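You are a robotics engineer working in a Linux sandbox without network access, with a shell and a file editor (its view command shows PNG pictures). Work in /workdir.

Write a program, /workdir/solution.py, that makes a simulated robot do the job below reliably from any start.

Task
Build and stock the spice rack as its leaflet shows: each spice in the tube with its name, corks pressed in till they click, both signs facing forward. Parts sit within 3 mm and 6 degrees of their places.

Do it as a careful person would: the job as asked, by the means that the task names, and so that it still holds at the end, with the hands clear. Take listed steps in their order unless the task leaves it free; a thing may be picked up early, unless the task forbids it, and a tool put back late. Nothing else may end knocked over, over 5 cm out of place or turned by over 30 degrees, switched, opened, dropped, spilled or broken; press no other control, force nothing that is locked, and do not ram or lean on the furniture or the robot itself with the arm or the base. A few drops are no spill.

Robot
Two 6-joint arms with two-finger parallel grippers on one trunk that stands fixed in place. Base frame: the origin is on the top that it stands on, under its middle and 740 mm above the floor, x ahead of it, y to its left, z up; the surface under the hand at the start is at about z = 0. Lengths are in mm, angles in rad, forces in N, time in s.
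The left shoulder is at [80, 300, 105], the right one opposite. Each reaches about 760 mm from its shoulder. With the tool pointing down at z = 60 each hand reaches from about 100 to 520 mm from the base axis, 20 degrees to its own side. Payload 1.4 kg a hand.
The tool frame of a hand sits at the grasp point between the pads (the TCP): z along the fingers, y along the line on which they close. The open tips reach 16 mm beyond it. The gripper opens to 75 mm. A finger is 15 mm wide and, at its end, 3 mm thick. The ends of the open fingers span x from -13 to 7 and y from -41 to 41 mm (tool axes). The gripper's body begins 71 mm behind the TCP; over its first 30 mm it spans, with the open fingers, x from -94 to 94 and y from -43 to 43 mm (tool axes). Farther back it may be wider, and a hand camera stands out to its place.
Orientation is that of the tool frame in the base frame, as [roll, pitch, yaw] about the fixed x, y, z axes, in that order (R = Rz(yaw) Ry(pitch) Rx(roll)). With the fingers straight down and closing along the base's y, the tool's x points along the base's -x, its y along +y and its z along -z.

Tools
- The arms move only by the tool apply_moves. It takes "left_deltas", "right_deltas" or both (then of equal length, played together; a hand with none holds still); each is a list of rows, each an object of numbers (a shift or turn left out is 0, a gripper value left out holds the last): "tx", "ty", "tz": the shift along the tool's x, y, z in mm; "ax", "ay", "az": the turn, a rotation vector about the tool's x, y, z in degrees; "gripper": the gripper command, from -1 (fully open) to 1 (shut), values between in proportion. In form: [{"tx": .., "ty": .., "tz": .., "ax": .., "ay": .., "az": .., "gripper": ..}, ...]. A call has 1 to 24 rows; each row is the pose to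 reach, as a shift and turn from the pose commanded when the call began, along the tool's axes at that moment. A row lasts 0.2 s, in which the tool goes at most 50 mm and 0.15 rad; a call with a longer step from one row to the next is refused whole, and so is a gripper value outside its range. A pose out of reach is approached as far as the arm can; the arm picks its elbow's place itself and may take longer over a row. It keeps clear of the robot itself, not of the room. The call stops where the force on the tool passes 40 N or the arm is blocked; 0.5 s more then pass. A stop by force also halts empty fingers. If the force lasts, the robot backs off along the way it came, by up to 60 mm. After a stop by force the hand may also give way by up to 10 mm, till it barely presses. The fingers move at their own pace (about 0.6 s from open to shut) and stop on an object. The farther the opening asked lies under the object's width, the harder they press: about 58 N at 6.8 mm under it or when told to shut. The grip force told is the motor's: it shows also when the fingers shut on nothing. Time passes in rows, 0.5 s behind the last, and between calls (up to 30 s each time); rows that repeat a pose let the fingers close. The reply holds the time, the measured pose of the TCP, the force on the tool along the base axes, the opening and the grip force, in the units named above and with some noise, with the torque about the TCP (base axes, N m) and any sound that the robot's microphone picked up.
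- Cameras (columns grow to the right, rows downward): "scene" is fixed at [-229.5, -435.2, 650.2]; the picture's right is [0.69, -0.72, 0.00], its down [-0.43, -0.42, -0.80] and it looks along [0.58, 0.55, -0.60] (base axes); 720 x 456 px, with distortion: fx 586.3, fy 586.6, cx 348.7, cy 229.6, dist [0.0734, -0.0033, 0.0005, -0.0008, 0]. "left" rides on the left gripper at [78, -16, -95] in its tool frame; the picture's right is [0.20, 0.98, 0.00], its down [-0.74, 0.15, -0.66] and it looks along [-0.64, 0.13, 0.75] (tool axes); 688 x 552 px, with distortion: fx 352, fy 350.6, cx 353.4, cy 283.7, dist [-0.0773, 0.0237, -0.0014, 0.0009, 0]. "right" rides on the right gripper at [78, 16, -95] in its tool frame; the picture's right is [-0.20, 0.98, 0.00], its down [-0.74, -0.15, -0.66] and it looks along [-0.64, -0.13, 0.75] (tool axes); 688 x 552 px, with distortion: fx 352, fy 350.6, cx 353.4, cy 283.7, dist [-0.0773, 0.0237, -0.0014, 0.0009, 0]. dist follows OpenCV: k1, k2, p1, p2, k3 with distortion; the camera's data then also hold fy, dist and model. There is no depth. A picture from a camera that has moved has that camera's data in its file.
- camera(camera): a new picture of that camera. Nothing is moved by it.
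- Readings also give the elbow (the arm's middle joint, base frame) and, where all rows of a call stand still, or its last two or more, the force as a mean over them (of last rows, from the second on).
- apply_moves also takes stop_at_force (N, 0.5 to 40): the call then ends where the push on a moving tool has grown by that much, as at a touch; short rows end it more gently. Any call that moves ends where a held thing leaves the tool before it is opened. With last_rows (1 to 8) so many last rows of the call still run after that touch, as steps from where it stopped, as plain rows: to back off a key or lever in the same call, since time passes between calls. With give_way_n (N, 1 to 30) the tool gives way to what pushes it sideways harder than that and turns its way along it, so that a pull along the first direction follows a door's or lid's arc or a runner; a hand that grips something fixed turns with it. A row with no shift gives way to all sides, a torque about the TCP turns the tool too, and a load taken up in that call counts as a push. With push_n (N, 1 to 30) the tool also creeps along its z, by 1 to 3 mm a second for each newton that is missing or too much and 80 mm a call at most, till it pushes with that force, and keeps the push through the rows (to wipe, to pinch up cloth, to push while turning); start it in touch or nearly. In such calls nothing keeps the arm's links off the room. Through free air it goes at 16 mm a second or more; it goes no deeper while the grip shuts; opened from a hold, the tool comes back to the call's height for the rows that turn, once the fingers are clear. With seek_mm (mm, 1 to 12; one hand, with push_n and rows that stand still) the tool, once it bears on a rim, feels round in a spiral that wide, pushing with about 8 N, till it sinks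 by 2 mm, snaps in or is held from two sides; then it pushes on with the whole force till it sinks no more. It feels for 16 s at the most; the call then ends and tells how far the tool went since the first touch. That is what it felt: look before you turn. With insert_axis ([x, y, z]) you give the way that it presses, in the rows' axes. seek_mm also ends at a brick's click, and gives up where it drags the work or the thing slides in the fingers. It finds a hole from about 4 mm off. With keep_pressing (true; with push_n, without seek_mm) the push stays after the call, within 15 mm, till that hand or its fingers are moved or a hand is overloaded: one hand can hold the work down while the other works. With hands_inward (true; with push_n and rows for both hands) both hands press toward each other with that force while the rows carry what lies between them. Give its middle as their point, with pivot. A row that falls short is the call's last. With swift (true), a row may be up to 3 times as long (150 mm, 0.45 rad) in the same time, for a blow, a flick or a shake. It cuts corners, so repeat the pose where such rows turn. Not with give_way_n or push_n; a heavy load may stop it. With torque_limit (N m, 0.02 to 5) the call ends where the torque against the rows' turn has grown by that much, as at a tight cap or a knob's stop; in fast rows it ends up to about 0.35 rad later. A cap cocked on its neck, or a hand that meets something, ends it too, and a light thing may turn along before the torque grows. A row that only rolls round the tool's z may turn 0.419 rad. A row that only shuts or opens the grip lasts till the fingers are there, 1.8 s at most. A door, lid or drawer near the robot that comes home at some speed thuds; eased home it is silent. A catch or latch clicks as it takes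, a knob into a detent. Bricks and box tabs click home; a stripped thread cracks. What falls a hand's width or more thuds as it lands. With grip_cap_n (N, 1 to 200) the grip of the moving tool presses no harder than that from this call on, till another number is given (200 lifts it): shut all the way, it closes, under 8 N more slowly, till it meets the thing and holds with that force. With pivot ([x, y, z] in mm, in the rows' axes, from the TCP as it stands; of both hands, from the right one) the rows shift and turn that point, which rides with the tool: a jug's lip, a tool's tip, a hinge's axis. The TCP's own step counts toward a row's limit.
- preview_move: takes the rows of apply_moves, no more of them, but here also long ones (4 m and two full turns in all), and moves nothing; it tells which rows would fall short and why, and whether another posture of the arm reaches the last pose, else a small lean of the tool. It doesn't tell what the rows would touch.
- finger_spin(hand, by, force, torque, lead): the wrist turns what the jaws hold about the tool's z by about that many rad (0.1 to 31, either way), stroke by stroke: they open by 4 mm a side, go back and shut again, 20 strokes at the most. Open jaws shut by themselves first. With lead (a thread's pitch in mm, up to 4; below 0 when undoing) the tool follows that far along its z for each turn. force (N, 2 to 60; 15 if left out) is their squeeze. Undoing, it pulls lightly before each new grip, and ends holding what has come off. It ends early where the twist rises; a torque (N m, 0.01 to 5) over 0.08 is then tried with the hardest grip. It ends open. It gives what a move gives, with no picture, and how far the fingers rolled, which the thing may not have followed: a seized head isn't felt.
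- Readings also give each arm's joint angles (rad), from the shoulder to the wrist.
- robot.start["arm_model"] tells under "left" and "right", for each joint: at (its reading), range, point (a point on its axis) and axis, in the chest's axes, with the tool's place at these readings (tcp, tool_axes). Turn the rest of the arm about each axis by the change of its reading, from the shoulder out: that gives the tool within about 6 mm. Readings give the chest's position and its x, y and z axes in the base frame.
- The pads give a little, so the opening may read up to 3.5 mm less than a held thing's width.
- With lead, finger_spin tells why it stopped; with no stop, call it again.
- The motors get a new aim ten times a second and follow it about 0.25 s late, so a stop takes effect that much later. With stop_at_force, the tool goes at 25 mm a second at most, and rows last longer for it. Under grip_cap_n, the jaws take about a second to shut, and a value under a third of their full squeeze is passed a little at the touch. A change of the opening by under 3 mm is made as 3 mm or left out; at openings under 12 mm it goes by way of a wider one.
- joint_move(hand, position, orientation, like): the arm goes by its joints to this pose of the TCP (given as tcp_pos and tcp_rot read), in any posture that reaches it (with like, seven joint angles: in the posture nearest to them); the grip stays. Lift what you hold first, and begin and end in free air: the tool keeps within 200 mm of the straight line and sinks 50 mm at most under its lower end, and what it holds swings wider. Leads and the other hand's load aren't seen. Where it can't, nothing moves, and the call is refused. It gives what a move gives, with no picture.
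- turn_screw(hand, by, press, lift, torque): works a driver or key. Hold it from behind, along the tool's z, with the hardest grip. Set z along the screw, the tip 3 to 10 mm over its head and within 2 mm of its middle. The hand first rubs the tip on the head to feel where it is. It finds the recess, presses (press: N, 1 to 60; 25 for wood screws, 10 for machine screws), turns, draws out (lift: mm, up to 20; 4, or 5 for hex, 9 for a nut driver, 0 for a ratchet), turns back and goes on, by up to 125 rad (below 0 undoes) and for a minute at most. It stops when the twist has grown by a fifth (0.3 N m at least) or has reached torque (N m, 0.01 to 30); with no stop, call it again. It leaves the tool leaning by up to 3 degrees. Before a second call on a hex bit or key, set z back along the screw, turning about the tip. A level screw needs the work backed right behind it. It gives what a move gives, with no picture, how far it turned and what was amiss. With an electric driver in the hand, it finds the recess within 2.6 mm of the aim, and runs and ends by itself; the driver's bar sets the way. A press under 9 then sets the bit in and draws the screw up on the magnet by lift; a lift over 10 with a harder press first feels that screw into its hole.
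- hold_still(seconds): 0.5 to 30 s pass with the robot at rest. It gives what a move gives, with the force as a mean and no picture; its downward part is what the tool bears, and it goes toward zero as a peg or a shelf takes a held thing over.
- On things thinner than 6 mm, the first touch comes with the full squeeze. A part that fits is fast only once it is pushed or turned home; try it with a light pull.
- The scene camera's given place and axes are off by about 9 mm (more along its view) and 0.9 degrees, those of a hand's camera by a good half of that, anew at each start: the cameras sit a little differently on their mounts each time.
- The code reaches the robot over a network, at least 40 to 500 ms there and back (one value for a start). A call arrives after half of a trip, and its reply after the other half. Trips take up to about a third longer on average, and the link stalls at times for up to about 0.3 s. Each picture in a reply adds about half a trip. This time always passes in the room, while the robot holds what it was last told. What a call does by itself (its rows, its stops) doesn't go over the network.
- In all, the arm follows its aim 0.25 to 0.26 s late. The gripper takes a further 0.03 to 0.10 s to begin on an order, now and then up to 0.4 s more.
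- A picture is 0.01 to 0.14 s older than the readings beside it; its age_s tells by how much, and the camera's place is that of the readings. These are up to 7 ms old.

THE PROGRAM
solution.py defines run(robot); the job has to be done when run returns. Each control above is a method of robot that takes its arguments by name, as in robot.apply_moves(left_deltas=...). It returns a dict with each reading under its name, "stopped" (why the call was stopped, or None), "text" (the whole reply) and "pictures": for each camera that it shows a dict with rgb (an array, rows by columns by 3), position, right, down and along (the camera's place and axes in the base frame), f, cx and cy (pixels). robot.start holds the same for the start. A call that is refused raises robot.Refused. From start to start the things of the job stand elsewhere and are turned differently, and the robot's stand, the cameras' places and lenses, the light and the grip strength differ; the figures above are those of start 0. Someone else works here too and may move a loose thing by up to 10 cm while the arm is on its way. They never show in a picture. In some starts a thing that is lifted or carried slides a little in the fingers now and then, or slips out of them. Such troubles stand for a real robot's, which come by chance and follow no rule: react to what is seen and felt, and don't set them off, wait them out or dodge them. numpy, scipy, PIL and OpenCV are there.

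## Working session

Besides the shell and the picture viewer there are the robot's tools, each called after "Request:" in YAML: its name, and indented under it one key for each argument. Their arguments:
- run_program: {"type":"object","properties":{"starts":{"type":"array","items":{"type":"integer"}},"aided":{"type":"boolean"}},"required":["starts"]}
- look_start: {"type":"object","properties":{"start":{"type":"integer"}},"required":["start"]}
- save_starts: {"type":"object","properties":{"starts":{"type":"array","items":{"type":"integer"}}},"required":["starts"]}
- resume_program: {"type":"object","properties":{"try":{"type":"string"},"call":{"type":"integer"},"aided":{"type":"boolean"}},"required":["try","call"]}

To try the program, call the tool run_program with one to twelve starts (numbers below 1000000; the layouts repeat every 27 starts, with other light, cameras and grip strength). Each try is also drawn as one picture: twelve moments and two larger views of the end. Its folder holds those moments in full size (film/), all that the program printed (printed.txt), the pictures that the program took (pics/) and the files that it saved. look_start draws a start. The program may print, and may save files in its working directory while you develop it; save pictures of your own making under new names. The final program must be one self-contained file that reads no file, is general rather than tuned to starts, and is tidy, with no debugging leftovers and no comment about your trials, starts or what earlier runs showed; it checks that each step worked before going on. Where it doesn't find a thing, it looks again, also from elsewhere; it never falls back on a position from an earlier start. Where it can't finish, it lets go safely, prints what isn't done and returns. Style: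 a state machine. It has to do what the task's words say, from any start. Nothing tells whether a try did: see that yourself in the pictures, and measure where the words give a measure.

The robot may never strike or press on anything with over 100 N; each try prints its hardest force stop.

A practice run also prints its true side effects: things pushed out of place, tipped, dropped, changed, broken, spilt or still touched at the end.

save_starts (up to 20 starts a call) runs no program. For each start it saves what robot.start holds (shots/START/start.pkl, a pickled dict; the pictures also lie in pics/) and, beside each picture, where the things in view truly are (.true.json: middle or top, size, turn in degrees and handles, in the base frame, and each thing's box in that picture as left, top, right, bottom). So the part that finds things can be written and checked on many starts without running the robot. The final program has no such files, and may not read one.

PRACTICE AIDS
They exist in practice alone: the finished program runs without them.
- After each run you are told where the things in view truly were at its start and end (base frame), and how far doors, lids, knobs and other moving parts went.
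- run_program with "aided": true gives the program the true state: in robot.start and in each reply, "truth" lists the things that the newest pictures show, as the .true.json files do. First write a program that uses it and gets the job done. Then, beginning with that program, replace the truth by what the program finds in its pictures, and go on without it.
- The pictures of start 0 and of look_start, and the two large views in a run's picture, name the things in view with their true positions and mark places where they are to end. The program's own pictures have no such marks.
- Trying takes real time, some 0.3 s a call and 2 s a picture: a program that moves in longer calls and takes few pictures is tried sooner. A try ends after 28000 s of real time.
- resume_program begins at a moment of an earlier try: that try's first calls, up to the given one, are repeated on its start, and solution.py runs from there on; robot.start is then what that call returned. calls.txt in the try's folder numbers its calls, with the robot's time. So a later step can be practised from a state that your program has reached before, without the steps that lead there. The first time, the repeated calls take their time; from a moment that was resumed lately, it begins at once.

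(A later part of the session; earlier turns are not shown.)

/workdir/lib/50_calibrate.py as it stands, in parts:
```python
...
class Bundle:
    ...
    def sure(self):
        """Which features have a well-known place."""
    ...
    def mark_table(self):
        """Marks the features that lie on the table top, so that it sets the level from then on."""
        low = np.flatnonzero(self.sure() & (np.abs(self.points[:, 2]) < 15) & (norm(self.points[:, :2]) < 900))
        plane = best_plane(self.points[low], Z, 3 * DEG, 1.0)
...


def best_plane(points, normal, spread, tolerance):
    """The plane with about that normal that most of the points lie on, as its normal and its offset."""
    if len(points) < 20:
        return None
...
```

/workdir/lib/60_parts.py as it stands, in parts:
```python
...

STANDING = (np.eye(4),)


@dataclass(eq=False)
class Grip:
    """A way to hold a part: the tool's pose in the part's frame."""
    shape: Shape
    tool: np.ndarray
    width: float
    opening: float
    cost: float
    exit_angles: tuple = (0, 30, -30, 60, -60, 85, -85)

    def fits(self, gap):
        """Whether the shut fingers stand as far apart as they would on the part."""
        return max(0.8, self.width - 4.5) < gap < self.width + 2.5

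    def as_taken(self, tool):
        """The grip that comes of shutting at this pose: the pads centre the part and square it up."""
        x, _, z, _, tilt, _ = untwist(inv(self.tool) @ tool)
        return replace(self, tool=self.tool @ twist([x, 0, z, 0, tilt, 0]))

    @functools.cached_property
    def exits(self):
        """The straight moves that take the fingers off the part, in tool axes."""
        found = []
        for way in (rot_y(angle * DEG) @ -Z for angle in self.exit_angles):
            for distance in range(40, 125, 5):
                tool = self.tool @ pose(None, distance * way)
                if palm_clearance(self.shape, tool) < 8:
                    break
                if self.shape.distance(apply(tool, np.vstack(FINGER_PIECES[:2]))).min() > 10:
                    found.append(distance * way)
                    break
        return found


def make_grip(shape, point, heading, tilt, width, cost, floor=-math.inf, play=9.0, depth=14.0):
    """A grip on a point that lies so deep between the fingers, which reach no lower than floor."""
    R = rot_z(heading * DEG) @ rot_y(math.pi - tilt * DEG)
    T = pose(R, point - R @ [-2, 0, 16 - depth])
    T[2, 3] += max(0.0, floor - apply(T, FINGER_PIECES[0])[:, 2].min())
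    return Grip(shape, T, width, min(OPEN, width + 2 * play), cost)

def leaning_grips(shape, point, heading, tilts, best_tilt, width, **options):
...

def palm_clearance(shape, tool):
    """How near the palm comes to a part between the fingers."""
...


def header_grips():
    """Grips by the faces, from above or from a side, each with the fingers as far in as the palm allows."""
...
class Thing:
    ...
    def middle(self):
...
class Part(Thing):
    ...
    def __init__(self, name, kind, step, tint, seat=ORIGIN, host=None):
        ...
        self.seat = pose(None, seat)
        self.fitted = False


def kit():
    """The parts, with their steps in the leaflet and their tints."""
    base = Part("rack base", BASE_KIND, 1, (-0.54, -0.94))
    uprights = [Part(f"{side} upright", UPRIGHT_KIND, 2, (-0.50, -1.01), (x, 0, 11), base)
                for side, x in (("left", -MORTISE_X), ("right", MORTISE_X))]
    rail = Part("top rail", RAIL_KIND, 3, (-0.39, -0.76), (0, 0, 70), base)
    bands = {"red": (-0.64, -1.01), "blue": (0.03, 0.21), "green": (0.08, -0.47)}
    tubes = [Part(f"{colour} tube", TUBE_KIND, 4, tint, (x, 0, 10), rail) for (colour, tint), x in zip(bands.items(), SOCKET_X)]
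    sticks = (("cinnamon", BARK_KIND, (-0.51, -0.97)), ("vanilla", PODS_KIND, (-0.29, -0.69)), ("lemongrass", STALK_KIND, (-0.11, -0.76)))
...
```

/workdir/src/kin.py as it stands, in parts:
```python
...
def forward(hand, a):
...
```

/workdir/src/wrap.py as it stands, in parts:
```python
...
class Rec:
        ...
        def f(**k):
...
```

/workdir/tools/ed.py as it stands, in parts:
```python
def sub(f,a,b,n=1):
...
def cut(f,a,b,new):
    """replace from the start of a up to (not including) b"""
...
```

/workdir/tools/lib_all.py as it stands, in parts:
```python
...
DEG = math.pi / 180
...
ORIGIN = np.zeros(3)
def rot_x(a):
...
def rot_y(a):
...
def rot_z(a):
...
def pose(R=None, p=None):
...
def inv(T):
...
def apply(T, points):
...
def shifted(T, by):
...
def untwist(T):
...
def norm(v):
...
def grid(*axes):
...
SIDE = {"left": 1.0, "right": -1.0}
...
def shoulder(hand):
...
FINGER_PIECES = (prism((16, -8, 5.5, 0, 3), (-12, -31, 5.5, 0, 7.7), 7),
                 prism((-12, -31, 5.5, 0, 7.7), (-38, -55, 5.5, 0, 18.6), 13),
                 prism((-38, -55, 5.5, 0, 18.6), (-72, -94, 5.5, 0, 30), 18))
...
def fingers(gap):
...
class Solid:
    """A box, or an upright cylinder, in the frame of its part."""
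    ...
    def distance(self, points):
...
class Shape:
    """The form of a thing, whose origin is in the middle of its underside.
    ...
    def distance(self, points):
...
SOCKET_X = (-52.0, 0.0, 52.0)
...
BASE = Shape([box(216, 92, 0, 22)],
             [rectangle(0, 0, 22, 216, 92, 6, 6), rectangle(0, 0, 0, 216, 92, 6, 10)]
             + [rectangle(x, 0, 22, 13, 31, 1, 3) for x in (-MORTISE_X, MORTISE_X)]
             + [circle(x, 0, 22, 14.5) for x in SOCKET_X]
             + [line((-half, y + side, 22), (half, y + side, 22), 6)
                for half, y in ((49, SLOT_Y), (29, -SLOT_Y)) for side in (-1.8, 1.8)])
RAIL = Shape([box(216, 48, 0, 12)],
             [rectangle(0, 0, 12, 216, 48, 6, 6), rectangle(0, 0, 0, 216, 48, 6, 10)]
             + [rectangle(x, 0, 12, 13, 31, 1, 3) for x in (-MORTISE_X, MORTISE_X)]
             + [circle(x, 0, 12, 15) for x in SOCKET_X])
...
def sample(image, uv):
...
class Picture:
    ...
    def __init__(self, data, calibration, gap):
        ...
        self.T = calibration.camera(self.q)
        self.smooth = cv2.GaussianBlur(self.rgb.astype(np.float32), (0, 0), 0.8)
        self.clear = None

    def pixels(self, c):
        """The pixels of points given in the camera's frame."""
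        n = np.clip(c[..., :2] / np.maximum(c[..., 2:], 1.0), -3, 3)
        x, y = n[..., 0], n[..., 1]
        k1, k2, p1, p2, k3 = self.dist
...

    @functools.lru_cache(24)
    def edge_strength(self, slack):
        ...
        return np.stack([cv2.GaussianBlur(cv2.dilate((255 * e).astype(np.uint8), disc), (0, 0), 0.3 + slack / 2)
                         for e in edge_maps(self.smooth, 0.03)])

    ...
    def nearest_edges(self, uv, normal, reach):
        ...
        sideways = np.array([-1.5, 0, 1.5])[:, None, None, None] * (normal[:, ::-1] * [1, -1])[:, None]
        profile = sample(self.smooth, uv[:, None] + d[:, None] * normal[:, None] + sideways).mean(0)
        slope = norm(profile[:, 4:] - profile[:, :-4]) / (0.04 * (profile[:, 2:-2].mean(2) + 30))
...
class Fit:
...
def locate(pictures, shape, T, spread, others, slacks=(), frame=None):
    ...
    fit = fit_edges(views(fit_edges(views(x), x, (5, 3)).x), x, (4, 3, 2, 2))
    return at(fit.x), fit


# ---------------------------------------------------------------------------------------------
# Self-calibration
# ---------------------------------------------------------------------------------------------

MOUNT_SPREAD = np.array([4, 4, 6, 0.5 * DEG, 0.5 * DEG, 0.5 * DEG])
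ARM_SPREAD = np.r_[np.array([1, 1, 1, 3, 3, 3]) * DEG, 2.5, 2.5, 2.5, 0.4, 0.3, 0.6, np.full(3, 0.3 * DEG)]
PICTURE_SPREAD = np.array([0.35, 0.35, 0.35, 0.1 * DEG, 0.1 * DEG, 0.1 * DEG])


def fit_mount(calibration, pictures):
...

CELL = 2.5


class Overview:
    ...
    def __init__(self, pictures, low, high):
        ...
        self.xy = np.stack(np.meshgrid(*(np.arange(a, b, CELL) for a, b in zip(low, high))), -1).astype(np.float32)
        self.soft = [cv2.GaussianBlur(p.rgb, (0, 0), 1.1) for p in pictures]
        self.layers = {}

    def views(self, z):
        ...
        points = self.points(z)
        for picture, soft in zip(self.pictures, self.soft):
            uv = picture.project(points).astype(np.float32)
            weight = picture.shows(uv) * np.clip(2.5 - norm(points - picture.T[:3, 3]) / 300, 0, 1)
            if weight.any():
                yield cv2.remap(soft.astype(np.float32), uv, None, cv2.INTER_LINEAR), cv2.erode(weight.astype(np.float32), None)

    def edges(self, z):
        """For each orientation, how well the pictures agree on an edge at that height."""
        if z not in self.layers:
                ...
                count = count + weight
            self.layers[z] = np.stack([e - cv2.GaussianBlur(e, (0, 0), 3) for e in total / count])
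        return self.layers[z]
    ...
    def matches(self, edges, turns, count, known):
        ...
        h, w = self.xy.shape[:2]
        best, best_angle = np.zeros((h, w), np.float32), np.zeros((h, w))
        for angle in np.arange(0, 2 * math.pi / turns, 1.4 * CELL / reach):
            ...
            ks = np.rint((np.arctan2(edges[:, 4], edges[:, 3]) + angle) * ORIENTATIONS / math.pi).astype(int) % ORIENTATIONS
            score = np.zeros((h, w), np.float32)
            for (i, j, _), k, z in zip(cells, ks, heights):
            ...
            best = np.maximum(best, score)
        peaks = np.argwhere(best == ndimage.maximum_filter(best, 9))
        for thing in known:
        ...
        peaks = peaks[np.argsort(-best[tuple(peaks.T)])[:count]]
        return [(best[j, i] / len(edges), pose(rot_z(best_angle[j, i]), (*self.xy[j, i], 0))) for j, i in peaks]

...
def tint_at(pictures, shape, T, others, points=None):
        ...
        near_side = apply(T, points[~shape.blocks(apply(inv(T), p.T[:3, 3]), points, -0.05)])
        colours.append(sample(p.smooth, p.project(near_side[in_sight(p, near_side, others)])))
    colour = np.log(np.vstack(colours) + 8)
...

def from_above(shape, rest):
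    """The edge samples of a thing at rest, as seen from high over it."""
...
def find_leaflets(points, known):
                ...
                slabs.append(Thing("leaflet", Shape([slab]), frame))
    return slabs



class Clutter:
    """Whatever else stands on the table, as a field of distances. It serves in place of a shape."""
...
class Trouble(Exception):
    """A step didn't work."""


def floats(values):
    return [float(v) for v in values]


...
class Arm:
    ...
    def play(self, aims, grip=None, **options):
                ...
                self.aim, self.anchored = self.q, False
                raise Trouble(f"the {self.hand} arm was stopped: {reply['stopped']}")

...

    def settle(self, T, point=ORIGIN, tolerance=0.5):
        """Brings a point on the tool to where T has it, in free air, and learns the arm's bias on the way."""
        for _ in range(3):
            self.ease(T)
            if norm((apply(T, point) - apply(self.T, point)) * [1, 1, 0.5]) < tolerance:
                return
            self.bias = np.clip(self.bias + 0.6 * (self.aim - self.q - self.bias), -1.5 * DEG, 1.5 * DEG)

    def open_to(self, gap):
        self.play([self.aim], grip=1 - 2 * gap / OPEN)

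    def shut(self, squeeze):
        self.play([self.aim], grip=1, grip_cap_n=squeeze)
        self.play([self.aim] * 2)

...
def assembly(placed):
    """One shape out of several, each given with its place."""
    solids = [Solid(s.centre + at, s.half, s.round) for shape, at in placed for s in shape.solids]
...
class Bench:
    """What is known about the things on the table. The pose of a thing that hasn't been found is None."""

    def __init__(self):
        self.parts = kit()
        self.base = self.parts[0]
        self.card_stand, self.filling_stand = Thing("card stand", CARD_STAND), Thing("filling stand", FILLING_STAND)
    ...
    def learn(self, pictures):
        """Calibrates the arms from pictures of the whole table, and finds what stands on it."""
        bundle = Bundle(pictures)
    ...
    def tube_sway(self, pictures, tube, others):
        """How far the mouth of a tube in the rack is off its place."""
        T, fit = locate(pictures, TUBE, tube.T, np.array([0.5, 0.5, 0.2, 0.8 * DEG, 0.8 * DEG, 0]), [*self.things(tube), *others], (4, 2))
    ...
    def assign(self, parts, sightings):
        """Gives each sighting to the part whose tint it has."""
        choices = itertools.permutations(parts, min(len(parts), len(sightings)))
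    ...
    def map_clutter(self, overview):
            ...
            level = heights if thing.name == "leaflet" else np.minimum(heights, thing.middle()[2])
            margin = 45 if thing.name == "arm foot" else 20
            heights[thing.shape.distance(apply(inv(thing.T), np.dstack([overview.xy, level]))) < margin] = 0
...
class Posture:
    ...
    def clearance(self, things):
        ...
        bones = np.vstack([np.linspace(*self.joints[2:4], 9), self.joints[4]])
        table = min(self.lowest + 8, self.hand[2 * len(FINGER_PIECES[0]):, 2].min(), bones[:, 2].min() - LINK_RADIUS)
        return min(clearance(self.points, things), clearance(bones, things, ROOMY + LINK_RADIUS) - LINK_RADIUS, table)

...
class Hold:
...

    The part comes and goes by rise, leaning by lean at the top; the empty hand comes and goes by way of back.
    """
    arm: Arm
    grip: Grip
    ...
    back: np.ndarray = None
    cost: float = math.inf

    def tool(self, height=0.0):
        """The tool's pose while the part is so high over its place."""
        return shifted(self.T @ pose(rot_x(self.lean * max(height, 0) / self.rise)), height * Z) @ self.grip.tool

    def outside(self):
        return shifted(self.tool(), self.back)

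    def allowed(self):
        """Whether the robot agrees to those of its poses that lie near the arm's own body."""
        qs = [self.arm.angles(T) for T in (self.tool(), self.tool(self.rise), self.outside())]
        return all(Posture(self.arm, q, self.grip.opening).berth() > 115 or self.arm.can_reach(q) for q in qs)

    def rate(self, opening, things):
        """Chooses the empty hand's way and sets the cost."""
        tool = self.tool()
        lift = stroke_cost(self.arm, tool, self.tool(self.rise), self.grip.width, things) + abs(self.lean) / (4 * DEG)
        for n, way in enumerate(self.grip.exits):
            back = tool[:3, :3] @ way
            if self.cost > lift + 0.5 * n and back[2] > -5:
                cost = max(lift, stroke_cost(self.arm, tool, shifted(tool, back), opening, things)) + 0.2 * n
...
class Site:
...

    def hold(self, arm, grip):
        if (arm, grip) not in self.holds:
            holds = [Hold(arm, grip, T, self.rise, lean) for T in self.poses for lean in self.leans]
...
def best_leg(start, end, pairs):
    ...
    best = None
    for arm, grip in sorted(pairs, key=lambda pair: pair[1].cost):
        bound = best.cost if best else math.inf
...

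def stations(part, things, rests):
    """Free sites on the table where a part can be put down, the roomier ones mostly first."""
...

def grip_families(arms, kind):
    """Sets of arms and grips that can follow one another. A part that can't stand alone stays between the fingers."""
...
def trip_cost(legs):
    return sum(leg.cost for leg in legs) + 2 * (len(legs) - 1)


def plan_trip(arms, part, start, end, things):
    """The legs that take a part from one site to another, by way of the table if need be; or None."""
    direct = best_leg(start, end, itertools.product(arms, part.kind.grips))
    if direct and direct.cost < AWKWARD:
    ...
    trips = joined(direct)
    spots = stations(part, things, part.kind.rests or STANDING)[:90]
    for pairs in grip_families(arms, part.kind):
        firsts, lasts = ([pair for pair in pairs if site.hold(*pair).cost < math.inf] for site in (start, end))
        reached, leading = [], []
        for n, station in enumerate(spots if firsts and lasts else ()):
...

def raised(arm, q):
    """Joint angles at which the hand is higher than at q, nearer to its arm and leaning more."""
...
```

```bash
cd /workdir; cp -r lib lib_014; cat tools/ed.py; tools/py - <<'E'
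from ed import *
# ---- vision: memory
sub('40','''        self.smooth = cv2.GaussianBlur(self.rgb.astype(np.float32), (0, 0), 0.8)
        self.clear = None
''','''        self.clear = None

    @functools.lru_cache(7)
    def smooth(self):
        return cv2.GaussianBlur(self.rgb.astype(np.float32), (0, 0), 0.8)
''')
sub('40','@functools.lru_cache(24)','@functools.lru_cache(14)')
sub('40','edge_maps(self.smooth, 0.03)','edge_maps(self.smooth(), 0.03)')
sub('40','sample(self.smooth, uv','sample(self.smooth(), uv')
sub('65','sample(p.smooth, p.project','sample(p.smooth(), p.project')
sub('65','''        self.soft = [cv2.GaussianBlur(p.rgb, (0, 0), 1.1) for p in pictures]
''','')
sub('65','''        for picture, soft in zip(self.pictures, self.soft):
''','''        for picture in self.pictures:
''')
sub('65','''                yield cv2.remap(soft.astype(np.float32), uv,''','''                soft = cv2.GaussianBlur(picture.rgb, (0, 0), 1.1).astype(np.float32)
                yield cv2.remap(soft, uv,''')
sub('65','''how well the pictures agree on an edge at that height."""''','''how well the pictures agree on an edge at that height, in hundredths."""''')
sub('65','''np.stack([e - cv2.GaussianBlur(e, (0, 0), 3) for e in total / count])''','''np.rint([e - cv2.GaussianBlur(e, (0, 0), 3) for e in 100 * total / count]).astype(np.int8)''')
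sub('65','''np.zeros((h, w), np.float32), np.zeros((h, w))''','''np.zeros((h, w), np.int16), np.zeros((h, w))''')
sub('65','''score = np.zeros((h, w), np.float32)''','''score = np.zeros_like(best)''')
sub('65','''peaks = np.argwhere(best == ndimage.maximum_filter(best, 9))''','''peaks = np.argwhere((best == ndimage.maximum_filter(best, 9)) & (best > 0))''')
sub('65','''return [(best[j, i] / len(edges), pose''','''return [(int(best[j, i]), pose''')
sub('65','''    return slabs



class''','''    return slabs


class''')
sub('65','''

CELL = 2.5''','''
CELL = 2.5''')
# ---- level
cut('50','        low = np.flatnonzero(self.sure() & (np.abs(self.points[:, 2]) < 15)','\n\ndef best_plane','''        low = np.flatnonzero(self.sure() & (np.abs(self.points[:, 2]) < 12) & (norm(self.points[:, :2]) < 900))
        plane = best_plane(self.points[low], Z, 3 * DEG, 1.0)
        if plane is not None:
            over = self.points[low] @ plane[:3] - plane[3]
            if np.sum(np.abs(over) < 1.5) > 50 + 4 * np.sum(over < -2.5):
                self.on_table[low[np.abs(over) < 1.5]] = True
''')
E
grep -n "def mark_table" -A12 lib/50_calibrate.py
```

```text
def sub(f,a,b,n=1):
    f=f if '/' in f else __import__('glob').glob(f'/workdir/lib/{f}*.py')[0]
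    s=open(f).read(); assert s.count(a)>=1,(f,a); open(f,'w').write(s.replace(a,b,n))
def cut(f,a,b,new):
    """replace from the start of a up to (not including) b"""
    f=f if '/' in f else __import__('glob').glob(f'/workdir/lib/{f}*.py')[0]
    s=open(f).read(); i=s.index(a); j=s.index(b,i+1) if b else len(s); open(f,'w').write(s[:i]+new+s[j:])
171:    def mark_table(self):
172-        """Marks the features that lie on the table top, so that it sets the level from then on."""
173-        low = np.flatnonzero(self.sure() & (np.abs(self.points[:, 2]) < 12) & (norm(self.points[:, :2]) < 900))
174-        plane = best_plane(self.points[low], Z, 3 * DEG, 1.0)
175-        if plane is not None:
176-            over = self.points[low] @ plane[:3] - plane[3]
177-            if np.sum(np.abs(over) < 1.5) > 50 + 4 * np.sum(over < -2.5):
178-                self.on_table[low[np.abs(over) < 1.5]] = True
179-
180-
181-def best_plane(points, normal, spread, tolerance):
182-    """The plane with about that normal that most of the points lie on, as its normal and its offset."""
183-    if len(points) < 20:
```

```bash
cd /workdir; cat > /tmp/e1.py <<'E'
from ed import *
# ---------------- vision helper
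sub('40','''    return at(fit.x), fit
''','''    return at(fit.x), fit


def locate_widely(pictures, shape, T, spreads, others, frame):
    """Like locate, with ever wider spreads. A wider one has to fit clearly better to win."""
    best = None
    for spread, slacks in zip(spreads, ((6, 3), (10, 6, 3), (14, 8, 4))):
        found = locate(pictures, shape, T, np.multiply(spread, [1, 1, 1, DEG, DEG, DEG]), others, slacks, frame)
        if best is None or found[1].support > best[1].support + 0.1:
            best = found
    return best
''')
# ---------------- parts
sub('60','STANDING = (np.eye(4),)\n\n\n','STANDING = np.eye(4)\n\n\n')
sub('60','''    exit_angles: tuple = (0, 30''','''    give: float = 4.5
    exit_angles: tuple = (0, 30''')
sub('60','''        return max(0.8, self.width - 4.5) < gap < self.width + 2.5
''','''        return self.holds(gap) and self.width - self.give < gap < self.width + 2.5

    def holds(self, gap):
        """Whether there is anything between the shut fingers."""
        return gap > min(self.width / 3, 4)
''')
sub('60','''def palm_clearance(''','''def fallen(shape):
    """The pose of a thing that has fallen over about its y."""
    return pose(rot_y(90 * DEG), (-shape.height / 2, 0, shape.solids[0].half[0]))


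def fallen_grips(shape, height, width):
    """Grips on a fallen thing at so far from its foot. Those that lean towards its top can stand it up again."""
    rest = fallen(shape)
    grips = (make_grip(shape, apply(rest, height * Z), heading, tilt * side, width, 2.5 + abs(tilt - 28) / 25, 0, depth=8)
             for (heading, side), tilt in itertools.product(((0, -1), (180, 1)), range(0, 43, 7)))
    return [replace(grip, tool=inv(rest) @ grip.tool) for grip in grips]


def palm_clearance(''')
cut('60','@dataclass(eq=False)\nclass Kind','@dataclass(eq=False)\nclass Thing','''@dataclass(eq=False)
class Kind:
    """How a sort of part is handled."""
    shape: Shape
    grips: list
    turns: int                      # in how many turns about its z it looks alike
    entry: float = 0.0              # how far over its seat it meets the rim
    pushes: tuple = ()              # the forces that are tried to seat it
    drop: float = 0.0               # how far over its seat it is let go
    squeeze: float = 200.0          # the most that it bears
    rests: tuple = (STANDING,)      # the poses in which it can stay on the table
    reversible: bool = False        # whether its two ends are alike
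    leans: tuple = (0.0,)           # how it may lean on its way into a slot or out of one
    cant: float = 0.0               # by how much one corner is lowered to find a slot
    tint_play: float = 0.35         # how far off its tint may look

    def alike(self, T):
        poses = [T @ pose(rot_z(2 * math.pi * k / self.turns)) for k in range(self.turns)]
        if self.reversible and abs(T[2, 2]) < 0.7:
            poses += [P @ pose(rot_x(math.pi), self.shape.height * Z) for P in poses]
        return poses


def rolling_kind(shape, grips, height, **options):
    """The kind of a round part, which is taken so far from its foot if it has fallen over."""
    return Kind(shape, grips + fallen_grips(shape, height, grips[0].width), 24, rests=(STANDING, fallen(shape)), **options)


def stick_kind(shape):
    floor = shape.height - 20
    grips = leaning_grips(shape, (floor + 12) * Z, 0, range(0, 71, 7), 20, 12, floor=floor, play=11)
    return rolling_kind(shape, grips, floor + 9, entry=101, drop=104 - floor, reversible=True)


def base_grips():
    """Grips on a wall between two sockets, with a finger in each."""
    grips = (make_grip(BASE, (x, side * (tilt / 6 - 2.5), 15), 90 * side, tilt, 33, abs(tilt) / 10, 12.5, play=7, depth=2)
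             for x, side, tilt in itertools.product((-26, 26), (-1, 1), (-8, 0, 8)))
    return [replace(grip, give=11, exit_angles=(0,)) for grip in grips]


BASE_KIND = Kind(BASE, base_grips(), 1)
UPRIGHT_KIND = Kind(UPRIGHT, leaning_grips(UPRIGHT, 48 * Z, 90, range(0, 50, 7), 20, 12, floor=20, play=10)
                    + fallen_grips(UPRIGHT, 49, 46), 2, 11, (12,), rests=(STANDING, fallen(UPRIGHT)), reversible=True)
RAIL_KIND = Kind(RAIL, leaning_grips(RAIL, 6 * Z, 0, range(-14, 43, 7), 5, 48, floor=2, play=11, depth=7), 2, 12, (12,))
TUBE_KIND = rolling_kind(TUBE, leaning_grips(TUBE, 91 * Z, 0, range(0, 71, 7), 20, 28, floor=77), 90,
                         entry=72, pushes=(5,), tint_play=0.55)
CORK_KIND = rolling_kind(CORK, leaning_grips(CORK, 19 * Z, 0, range(0, 50, 7), 14, 30, floor=11.5, depth=7), 18,
                         entry=10.5, pushes=(12, 20, 26, 32), tint_play=0.2)
BARK_KIND, PODS_KIND, STALK_KIND = map(stick_kind, (BARK, PODS, STALK))
PRICE_KIND = Kind(PRICE, leaning_grips(PRICE, (0, -5, 31), 90, range(40, 61, 5), 50, 60, floor=18), 1, 12, (3,),
                  squeeze=10, cant=6 * DEG)
HEADER_KIND = Kind(HEADER, header_grips(), 1, 12, (4,), rests=(), leans=(0.0, 5 * DEG, -5 * DEG), cant=3.5 * DEG)


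''')
sub('60','''        self.fitted = False

''','''        self.fitted = False


class Stand(Thing):
    """A block in which parts wait. It has places for them by their steps."""

    def __init__(self, name, shape, places):
        super().__init__(name, shape)
        self.places = places

''')
open('/workdir/lib/60_parts.py','a').write('''

def stands():
    return [Stand("card stand", CARD_STAND, {2: [(-28, -5, 6), (28, -5, 6)], 7: [(0, -72, 5)], 7.5: [(0, 69, 5)]}),
            Stand("filling stand", FILLING_STAND, {step: [(x, y, 5) for y in (-90, 0, 90)] for step, x in ((4, -30), (5, 30))})]
''')
# ---------------- find
cut('65','@dataclass\nclass Sighting','def from_above','''@dataclass
class Sighting:
    T: np.ndarray
    support: float
    in_view: bool
    tint: np.ndarray


def stands_upright(T):
    return abs(T[2, 2]) > 0.99


def examine(pictures, shape, T, others, reach=3.0, rise=0.7):
    """Fits a thing that rests within about reach of a pose, and about rise of its height."""
    views = best_views(pictures, shape, T, others)
    level = pose(None, apply(T, shape.middle))
    turning = 0 if shape.round and stands_upright(T) else reach / shape.radius
    T, fit = locate(views, shape, T, np.array([reach, reach, rise, 0, 0, turning]), others, (6, 3), level)
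    return Sighting(T, fit.support * min(1.0, fit.count / 60), fit.count >= 60, tint_at(views, shape, T, others))


''')
# ---------------- arm
sub('70','''    """A step didn't work."""
''','''    """A step didn't work."""


class Stopped(Trouble):
    """The robot ended a move early."""
''')
sub('70','''raise Trouble(f"the {self.hand} arm was stopped''','''raise Stopped(f"the {self.hand} arm was stopped''')
cut('70','    def settle(self','    def open_to','''    def settle(self, T, point=ORIGIN, tolerance=0.5):
        """Brings a point on the tool to where T has it, in free air, and learns the arm's bias on the way."""
        for attempt in range(3):
            miss = norm((apply(T, point) - apply(self.T, point)) * [1, 1, 0.5])
            if miss < tolerance and (attempt or norm(untwist(inv(T) @ self.T)[3:]) < 0.4 * DEG):
                return
            if attempt:
                self.bias = np.clip(self.bias + 0.6 * (self.aim - self.q - self.bias), -1.5 * DEG, 1.5 * DEG)
            self.ease(T)

    def wait(self):
        self.play([self.aim] * 2)

''')
sub('70','''        self.play([self.aim], grip=1, grip_cap_n=squeeze)
        self.play([self.aim] * 2)''','''        self.play([self.aim], grip=1, grip_cap_n=squeeze)
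        self.wait()''')
# ---------------- plan
sub('80','''        table = min(self.lowest + 8, self.hand[2 * len(FINGER_PIECES[0]):, 2].min(), bones[:, 2].min() - LINK_RADIUS)
''','''        tips = self.lowest + 8 * (self.lowest > -3)
        table = min(tips, self.hand[2 * len(FINGER_PIECES[0]):, 2].min(), bones[:, 2].min() - LINK_RADIUS)
''')
sub('80','''    The part comes and goes by rise, leaning by lean at the top; the empty hand comes and goes by way of back.
''','''    The part comes and goes by rise, leaning by lean at the top; the empty hand comes and goes by way of back.
    nudge and cant put the part a little off the pose, in its own frame, while it is feeling for its seat.
''')
sub('80','''    cost: float = math.inf

    def tool(self, height=0.0):
        """The tool's pose while the part is so high over its place."""
        return shifted(self.T @ pose(rot_x(self.lean * max(height, 0) / self.rise)), height * Z) @ self.grip.tool
''','''    cost: float = math.inf
    nudge: tuple = (0.0, 0.0, 0.0)
    cant: float = 0.0

    def tool(self, height=0.0):
        """The tool's pose while the part is so high over its place."""
        R = rot_x(self.lean * max(height, 0) / self.rise) @ rot_y(self.cant)
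        return shifted(self.T @ pose(R, self.nudge), height * Z) @ self.grip.tool

    def part_pose(self):
        """Where the held part is now."""
        return self.arm.T @ inv(self.grip.tool)

    def height(self):
        """How high the held part is over its place."""
        return self.part_pose()[2, 3] - self.T[2, 3]

    def foot(self):
        """The foot of the held part, in tool axes."""
        return inv(self.grip.tool)[:3, 3]
''')
sub('80','''    def hold(self, arm, grip):
        if (arm''','''    def usable(self, pairs):
        return pairs

    def hold(self, arm, grip):
        if (arm''')
sub('80','''@dataclass
class Leg:''','''class InHand:
    """Stands in for the site of a part that is held already."""

    def __init__(self, hold):
        self.held = replace(hold, cost=0.0)

    def usable(self, pairs):
        """The present arm and grip, if they belong with these."""
        arm, grip = self.held.arm, self.held.grip
        belongs = any(other is arm and alike.tool[:3, 1] @ grip.tool[:3, 1] > 0.5 for other, alike in pairs)
        return [(arm, grip)] if belongs else []

    def hold(self, *_):
        return self.held


@dataclass
class Leg:''')
sub('80','''    for arm, grip in sorted(pairs, key''','''    for arm, grip in sorted(start.usable(pairs), key''')
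cut('80','def stations(','def grip_families','''def stations(part, things, shunned=()):
    """Free sites on the table where a part can be put down; first those with room, and far from the shunned points."""
    rng = np.random.default_rng(0)
    rests = part.kind.rests or (STANDING,)
    found = []
    for x, y in grid(range(140, 420, 28), range(-380, 620, 28)):
        T = pose(rot_z(rng.uniform(0, 2 * math.pi)), (x, y, 0)) @ rests[rng.integers(len(rests))]
        luck = rng.uniform(0, 25)
        if 170 < min(math.dist((x, y), shoulder(hand)[:2]) for hand in SIDE) < 420:
            room = clearance(apply(T, part.shape.cloud), things, 60)
            apart = min([250] + [math.dist((x, y), point[:2]) for point in shunned])
            if room > 14:
                found.append((room + luck + 0.4 * apart, T))
    return [Site(part, T, things, 20) for _, T in sorted(found, key=lambda f: -f[0])[:90]]


''')
sub('80','''    return sum(leg.cost for leg in legs) + 2 * (len(legs) - 1)
''','''    return sum(leg.cost for leg in legs) + sum(2 if stands_upright(leg.pick.T) else 5 for leg in legs[1:])
''')
sub('80','''best_leg(start, end, itertools.product(arms, part.kind.grips))''','''best_leg(start, end, list(itertools.product(arms, part.kind.grips)))''')
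sub('80','''stations(part, things, part.kind.rests or STANDING)[:90]''','''stations(part, things)''')
sub('80','''        firsts, lasts = ([pair for pair in pairs if site.hold(*pair).cost < math.inf] for site in (start, end))
''','''        firsts, lasts = ([pair for pair in site.usable(pairs) if site.hold(*pair).cost < math.inf] for site in (start, end))
''')
sub('80','''def raised(arm, q):''','''def plan_aside(arms, part, start, things, shunned=()):
    """The one leg that puts a part down somewhere on the table, as a list; or None."""
    pairs = [pair for pair in start.usable(list(itertools.product(arms, part.kind.grips))) if start.hold(*pair).cost < math.inf]
    legs = (best_leg(start, station, pairs) for station in stations(part, things, shunned))
    legs = list(itertools.islice(filter(None, legs), 4))
    return [min(legs, key=lambda leg: leg.cost + 3 * (not stands_upright(leg.place.T)))] if legs else None


def raised(arm, q):''')
E
tools/py /tmp/e1.py
cat > lib/75_bench.py <<'E'


# ---------------------------------------------------------------------------------------------
# The bench and what is on it
# ---------------------------------------------------------------------------------------------

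TABLE_LOW, TABLE_HIGH = (-20, -480), (680, 800)
TABLE_POINTS = grid(*(np.arange(a + 15, b, 25) for a, b in zip(TABLE_LOW, TABLE_HIGH)), [15])
LABEL = grid(np.arange(-18, 19, 6), [-46.5], [6, 8, 14, 16])
HALF_TURN = pose(rot_z(math.pi))
RACK_SPREADS = ((2.5, 2.5, 1.5, 0.3, 0.3, 0.4), (7, 7, 2, 0.3, 0.3, 2))


def assembly(placed):
    """One shape out of several, each given with its place."""
    solids = [Solid(s.centre + at, s.half, s.round) for shape, at in placed for s in shape.solids]
    return Shape(solids, [shape.edges + np.r_[at, 0, 0, 0] for shape, at in placed])


def farthest_shift(shape, A, B):
    return norm(apply(A, shape.cloud) - apply(B, shape.cloud)).max()


class Bench:
    """What is known about the things on the table. The pose of a thing that hasn't been found is None.

    An arm sees the rack a little differently from each posture. The poses of the rack's parts follow the
    latest look, while rack is the level pose of the base that every look starts from.
    """

    def __init__(self):
        self.parts = kit()
        self.base, self.rail = self.step(1) + self.step(3)
        self.stands = stands()
        self.scenery = fixtures()
        self.clutter = []
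        self.rack = None
        self.unseen = np.ones(len(TABLE_POINTS))
        self.empty_places = []

    def step(self, number):
        return [part for part in self.parts if part.step == number]

    def things(self, *but):
        return [thing for thing in (*self.parts, *self.stands, *self.scenery) if thing.T is not None and thing not in but]

    def obstacles(self, *but):
        return self.things(*but) + self.clutter

    def seat(self, part):
        return self.base.T @ part.seat

    def over_seat(self, part, point):
        return bool(part.host and part.host.fitted) and point is not None and norm((point - self.seat(part)[:3, 3])[:2]) < 20

    def frame(self):
        """The wooden parts of the rack, as far as it is built."""
        return [part for part in self.parts if part is self.base or part.fitted and part.step <= 3]

    def outline(self, holder):
        """The shape by which the rack or a stand is known."""
        if holder is self.base:
            return assembly([(part.shape, part.seat[:3, 3]) for part in self.frame()])
        flat = [(part.shape, at) for step, places in holder.places.items() for part, at in zip(self.step(step), places)
                if not (part.fitted or part.shape.round)]
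        return assembly([(holder.shape, ORIGIN), *flat])

    def contents(self, holder):
        """The parts that are in the rack or in a stand."""
        if holder is self.base:
            return [part for part in self.parts[1:] if part.fitted]
        return [part for part in self.parts if part.T is not None and holder.T is not None
                and holder.shape.distance(apply(inv(holder.T), part.T[:3, 3])) < 0]

    def move(self, holder, T):
        """Takes it that the rack or a stand is at a pose, with all that is in it."""
        for part in self.contents(holder):
            part.T = T @ (part.seat if part.fitted else inv(holder.T) @ part.T)
        holder.T = T

    def fix_rack(self):
        """Lets later looks start from where the rack was seen last."""
        T = self.base.T
        self.rack = pose(rot_z(math.atan2(T[1, 0], T[0, 0])), T[:3, 3] * [1, 1, 0])
        self.move(self.base, self.rack)

    # Finding things anywhere

    def learn(self, pictures):
        """Calibrates the arms from pictures of the whole table, and finds what stands on it."""
        bundle = Bundle(pictures)
        bundle.solve((30, 20, 10, 6, 3, 2, 1, 0.7))
        bundle.mark_table()
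        bundle.solve((3, 1.5, 0.7))
        overview = Overview(pictures, TABLE_LOW, TABLE_HIGH)
        self.find_holders(overview, 0.3)
        self.find(self.rail, overview, 0.3)
        flat = [thing for thing in (self.base, self.rail, *self.stands) if thing.T is not None]
        bundle.solve((3, 3, 2, 2, 1.5, 1, 1, 0.7, 0.7, 0.7), flat)
        self.scenery = fixtures() + find_leaflets(bundle.points[bundle.sure()], self.things())
        overview = Overview(pictures, TABLE_LOW, TABLE_HIGH)
        self.find_holders(overview)
        for step in (7.5, 2, 7, 5, 3, 4, 6):
            self.find(self.step(step)[0], overview)
        self.map_clutter(overview)
        self.note_seen(pictures)

    def note_seen(self, pictures):
        for picture in pictures:
            self.unseen *= 1 - 0.5 * view_worth(picture, TABLE_POINTS, self.obstacles())
        for thing in self.things():
            self.unseen[thing.shape.distance(apply(inv(thing.T), TABLE_POINTS)) < 10] = 0

    def find_holders(self, overview, least=0.4):
        """Finds the rack and the stands, unless they are still where they were."""
        for holder in (self.base, *self.stands):
            shape, others = self.outline(holder), self.things(holder, *self.contents(holder))
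            places = []
            if holder.T is not None:
                there = examine(overview.pictures, shape, holder.T, others)
                if there.support > 0.5 or not there.in_view:
                    continue
                least, places = max(least, there.support + 0.1), [holder.T]
            elif holder is self.base and holder.last_place is not None and not self.base.fitted:
                others = self.things()
            found = overview.matches(from_above(shape, STANDING), 2 if holder is self.base else 1, 3, others)
            seen = [(score, examine(overview.pictures, shape, T, others, rise=1.5)) for score, T in found
                    if all(norm(T[:3, 3] - before[:3, 3]) < 200 for before in places)]
            seen = [(score * sighting.support, sighting.T) for score, sighting in seen if sighting.support > least]
            if seen:
                T = max(seen, key=lambda pair: pair[0])[1]
                self.move(holder, self.turned_right(T, overview.pictures) if holder is self.base else T)
        if self.base.T is not None:
            self.fix_rack()

    def turned_right(self, T, pictures):
        """Of the two like poses of the base, the one that has the labels in front. The middle label is blue."""
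        if self.base.fitted:
            return max(T, T @ HALF_TURN, key=lambda T: T[:3, 0] @ self.rack[:3, 0])
        near = min(T, T @ HALF_TURN, key=lambda T: apply(T, LABEL)[:, 0].mean())
        blue = [tint_at(pictures, BASE, near, self.things(self.base), LABEL + x * X)[1] for x in (0, SOCKET_X[0])]
        return near if blue[0] - blue[1] > 0.35 else near @ HALF_TURN

    def faces_forward(self):
        return self.base.T[0, 1] > 0

    def find(self, part, overview, least=0.45, radius=math.inf):
        """Looks for a part, and for the lost ones like it: in the stands, in its seat, then on the table."""
        lost = [other for other in self.step(part.step) if other.T is None]
        if not lost:
            return
        kind, others = part.kind, self.things()

        def likely(seen):
            seen = [s for s in seen if s.support > least and min(norm(s.tint - other.tint) for other in lost) < kind.tint_play
                    and sum(norm(s.T[:3, 3] - place) < 15 for place in self.empty_places) < 2]
            return sorted(seen, key=lambda s: -s.support)

        places = [stand.T @ pose(None, at) for stand in self.stands if stand.T is not None for at in stand.places.get(part.step, ())]
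        places = [T for T in places if all(norm(T[:3, 3] - other.T[:3, 3]) > 10 for other in others)]
        seen = likely(examine(overview.pictures, kind.shape, T, others, 1.5) for T in places)
        if self.over_seat(part, part.last_place) and not kind.drop:
            seen += [s for s in likely([examine(overview.pictures, kind.shape, self.seat(part), others, 1.5, 4)]) if s.support > 0.55]
        if len(seen) < len(lost) or kind is TUBE_KIND:
            for rest in kind.rests if part.last_place is not None else kind.rests[:1]:
                turns = 999 if kind.shape.round and stands_upright(rest) else 2 if kind.reversible or kind.turns == 2 else 1
                places = [T @ rest for _, T in overview.matches(from_above(kind.shape, rest), turns, 12, others)]
                places = [T for T in places if part.last_place is None or norm((T[:3, 3] - part.last_place)[:2]) < radius]
                seen += likely(examine(overview.pictures, kind.shape, T, others) for T in places)
        seen = likely(seen)
        middles = [apply(s.T, kind.shape.middle) for s in seen]
        self.assign(lost, [s for n, s in enumerate(seen) if all(norm(middles[n] - m) > 25 for m in middles[:n])][:len(lost)])

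    def assign(self, parts, sightings):
        """Gives each sighting to the part whose tint it has."""
        choices = itertools.permutations(parts, len(sightings))
        best = min(choices, key=lambda chosen: sum(norm(part.tint - seen.tint) ** 2 for part, seen in zip(chosen, sightings)))
        for part, seen in zip(best, sightings):
            part.T = seen.T

    def map_clutter(self, overview):
        heights = overview.heights()
        for thing in self.things():
            level = heights if thing.name == "leaflet" else np.minimum(heights, thing.middle()[2])
            margin = 45 if thing.name == "arm foot" else 20
            heights[thing.shape.distance(apply(inv(thing.T), np.dstack([overview.xy, level]))) < margin] = 0
        patches, _ = ndimage.label(heights)
        heights[np.bincount(patches.ravel())[patches] < 45] = 0
        self.clutter = [Thing("clutter", Clutter(overview.low, heights), np.eye(4))]

    # Looking closely

    def spot(self, picture, part, T, reaches):
        """The pose of a part that should be within about the reaches of T, or None if it isn't."""
        turning = 0 if part.shape.round and stands_upright(T) else 1 / part.shape.radius / DEG
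        spreads = [(reach, reach, min(reach, 5), 0.5, 0.5, reach * turning) for reach in reaches]
        found, fit = locate_widely([picture], part.shape, T, spreads, self.things(part), pose(None, apply(T, part.shape.middle)))
        return T if fit.count < 25 else found if fit.support > 0.4 else None

    def locate_rack(self, picture, near, others=()):
        """Fits the rack, most closely around a point. Returns False if the picture shows that it is gone."""
        self.move(self.base, self.rack)
        T, fit = locate_widely([picture], self.outline(self.base), self.rack, RACK_SPREADS[:1],
                               [*self.things(*self.frame()), *others], pose(None, near))
        if fit.support < 0.55 and fit.count >= 60:
            T, fit = locate_widely([picture], self.outline(self.base), self.rack, RACK_SPREADS,
                                   [*self.things(*self.frame()), *others], pose(None, near))
        if fit.support > 0.4:
            self.move(self.base, T)
        return fit.support > 0.4 or fit.count < 60

    def tube_sway(self, picture, tube, others):
        """How far the mouth of a tube in the rack is off its place."""
        spread = np.array([0.5, 0.5, 0.2, 0.8 * DEG, 0.8 * DEG, 0])
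        T, fit = locate([picture], TUBE, tube.T, spread, [*self.things(tube), *others], (4, 2))
        return (apply(T, TUBE.height * Z) - apply(tube.T, TUBE.height * Z)) * [1, 1, 0] * (fit.support > 0.3)

    def sits(self, picture, part):
        """Whether a picture shows a part in its seat; None if it shows too little of it."""
        loose = bool(part.kind.drop)
        spread = (3, 3, 1.5, 3, 3, 0) if loose else (1, 1, 2.5, 2.5, 1.5, 0)
        T, fit = locate_widely([picture], part.shape, part.T, [spread], self.things(part), part.T)
        if fit.count < (15 if loose else 35):
            return None
        miss = norm(apply(T, part.shape.middle) - part.middle())
        return fit.support > 0.25 if loose else fit.support > 0.5 and miss < 2.8

    def site(self, part, T, things, rise=None):
        """The site of a part at a pose. The fingers may come close to the tube that it goes into."""
        if self.over_seat(part, T[:3, 3]) and part.host.shape is TUBE:
            things = [thing for thing in things if thing is not part.host]
        return Site(part, T, things, rise)

    def seat_site(self, part, things):
        """Where a part has to go. For the base that is where it lay, but turned to face forward."""
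        kind = part.kind
        if part is self.base:
            return Site(part, max(self.rack, self.rack @ HALF_TURN, key=lambda T: T[0, 1]), things, 20)
        return self.site(part, shifted(self.seat(part), kind.drop * Z), things, kind.entry - kind.drop + HOVER)
E
```

```text
(no output)
```

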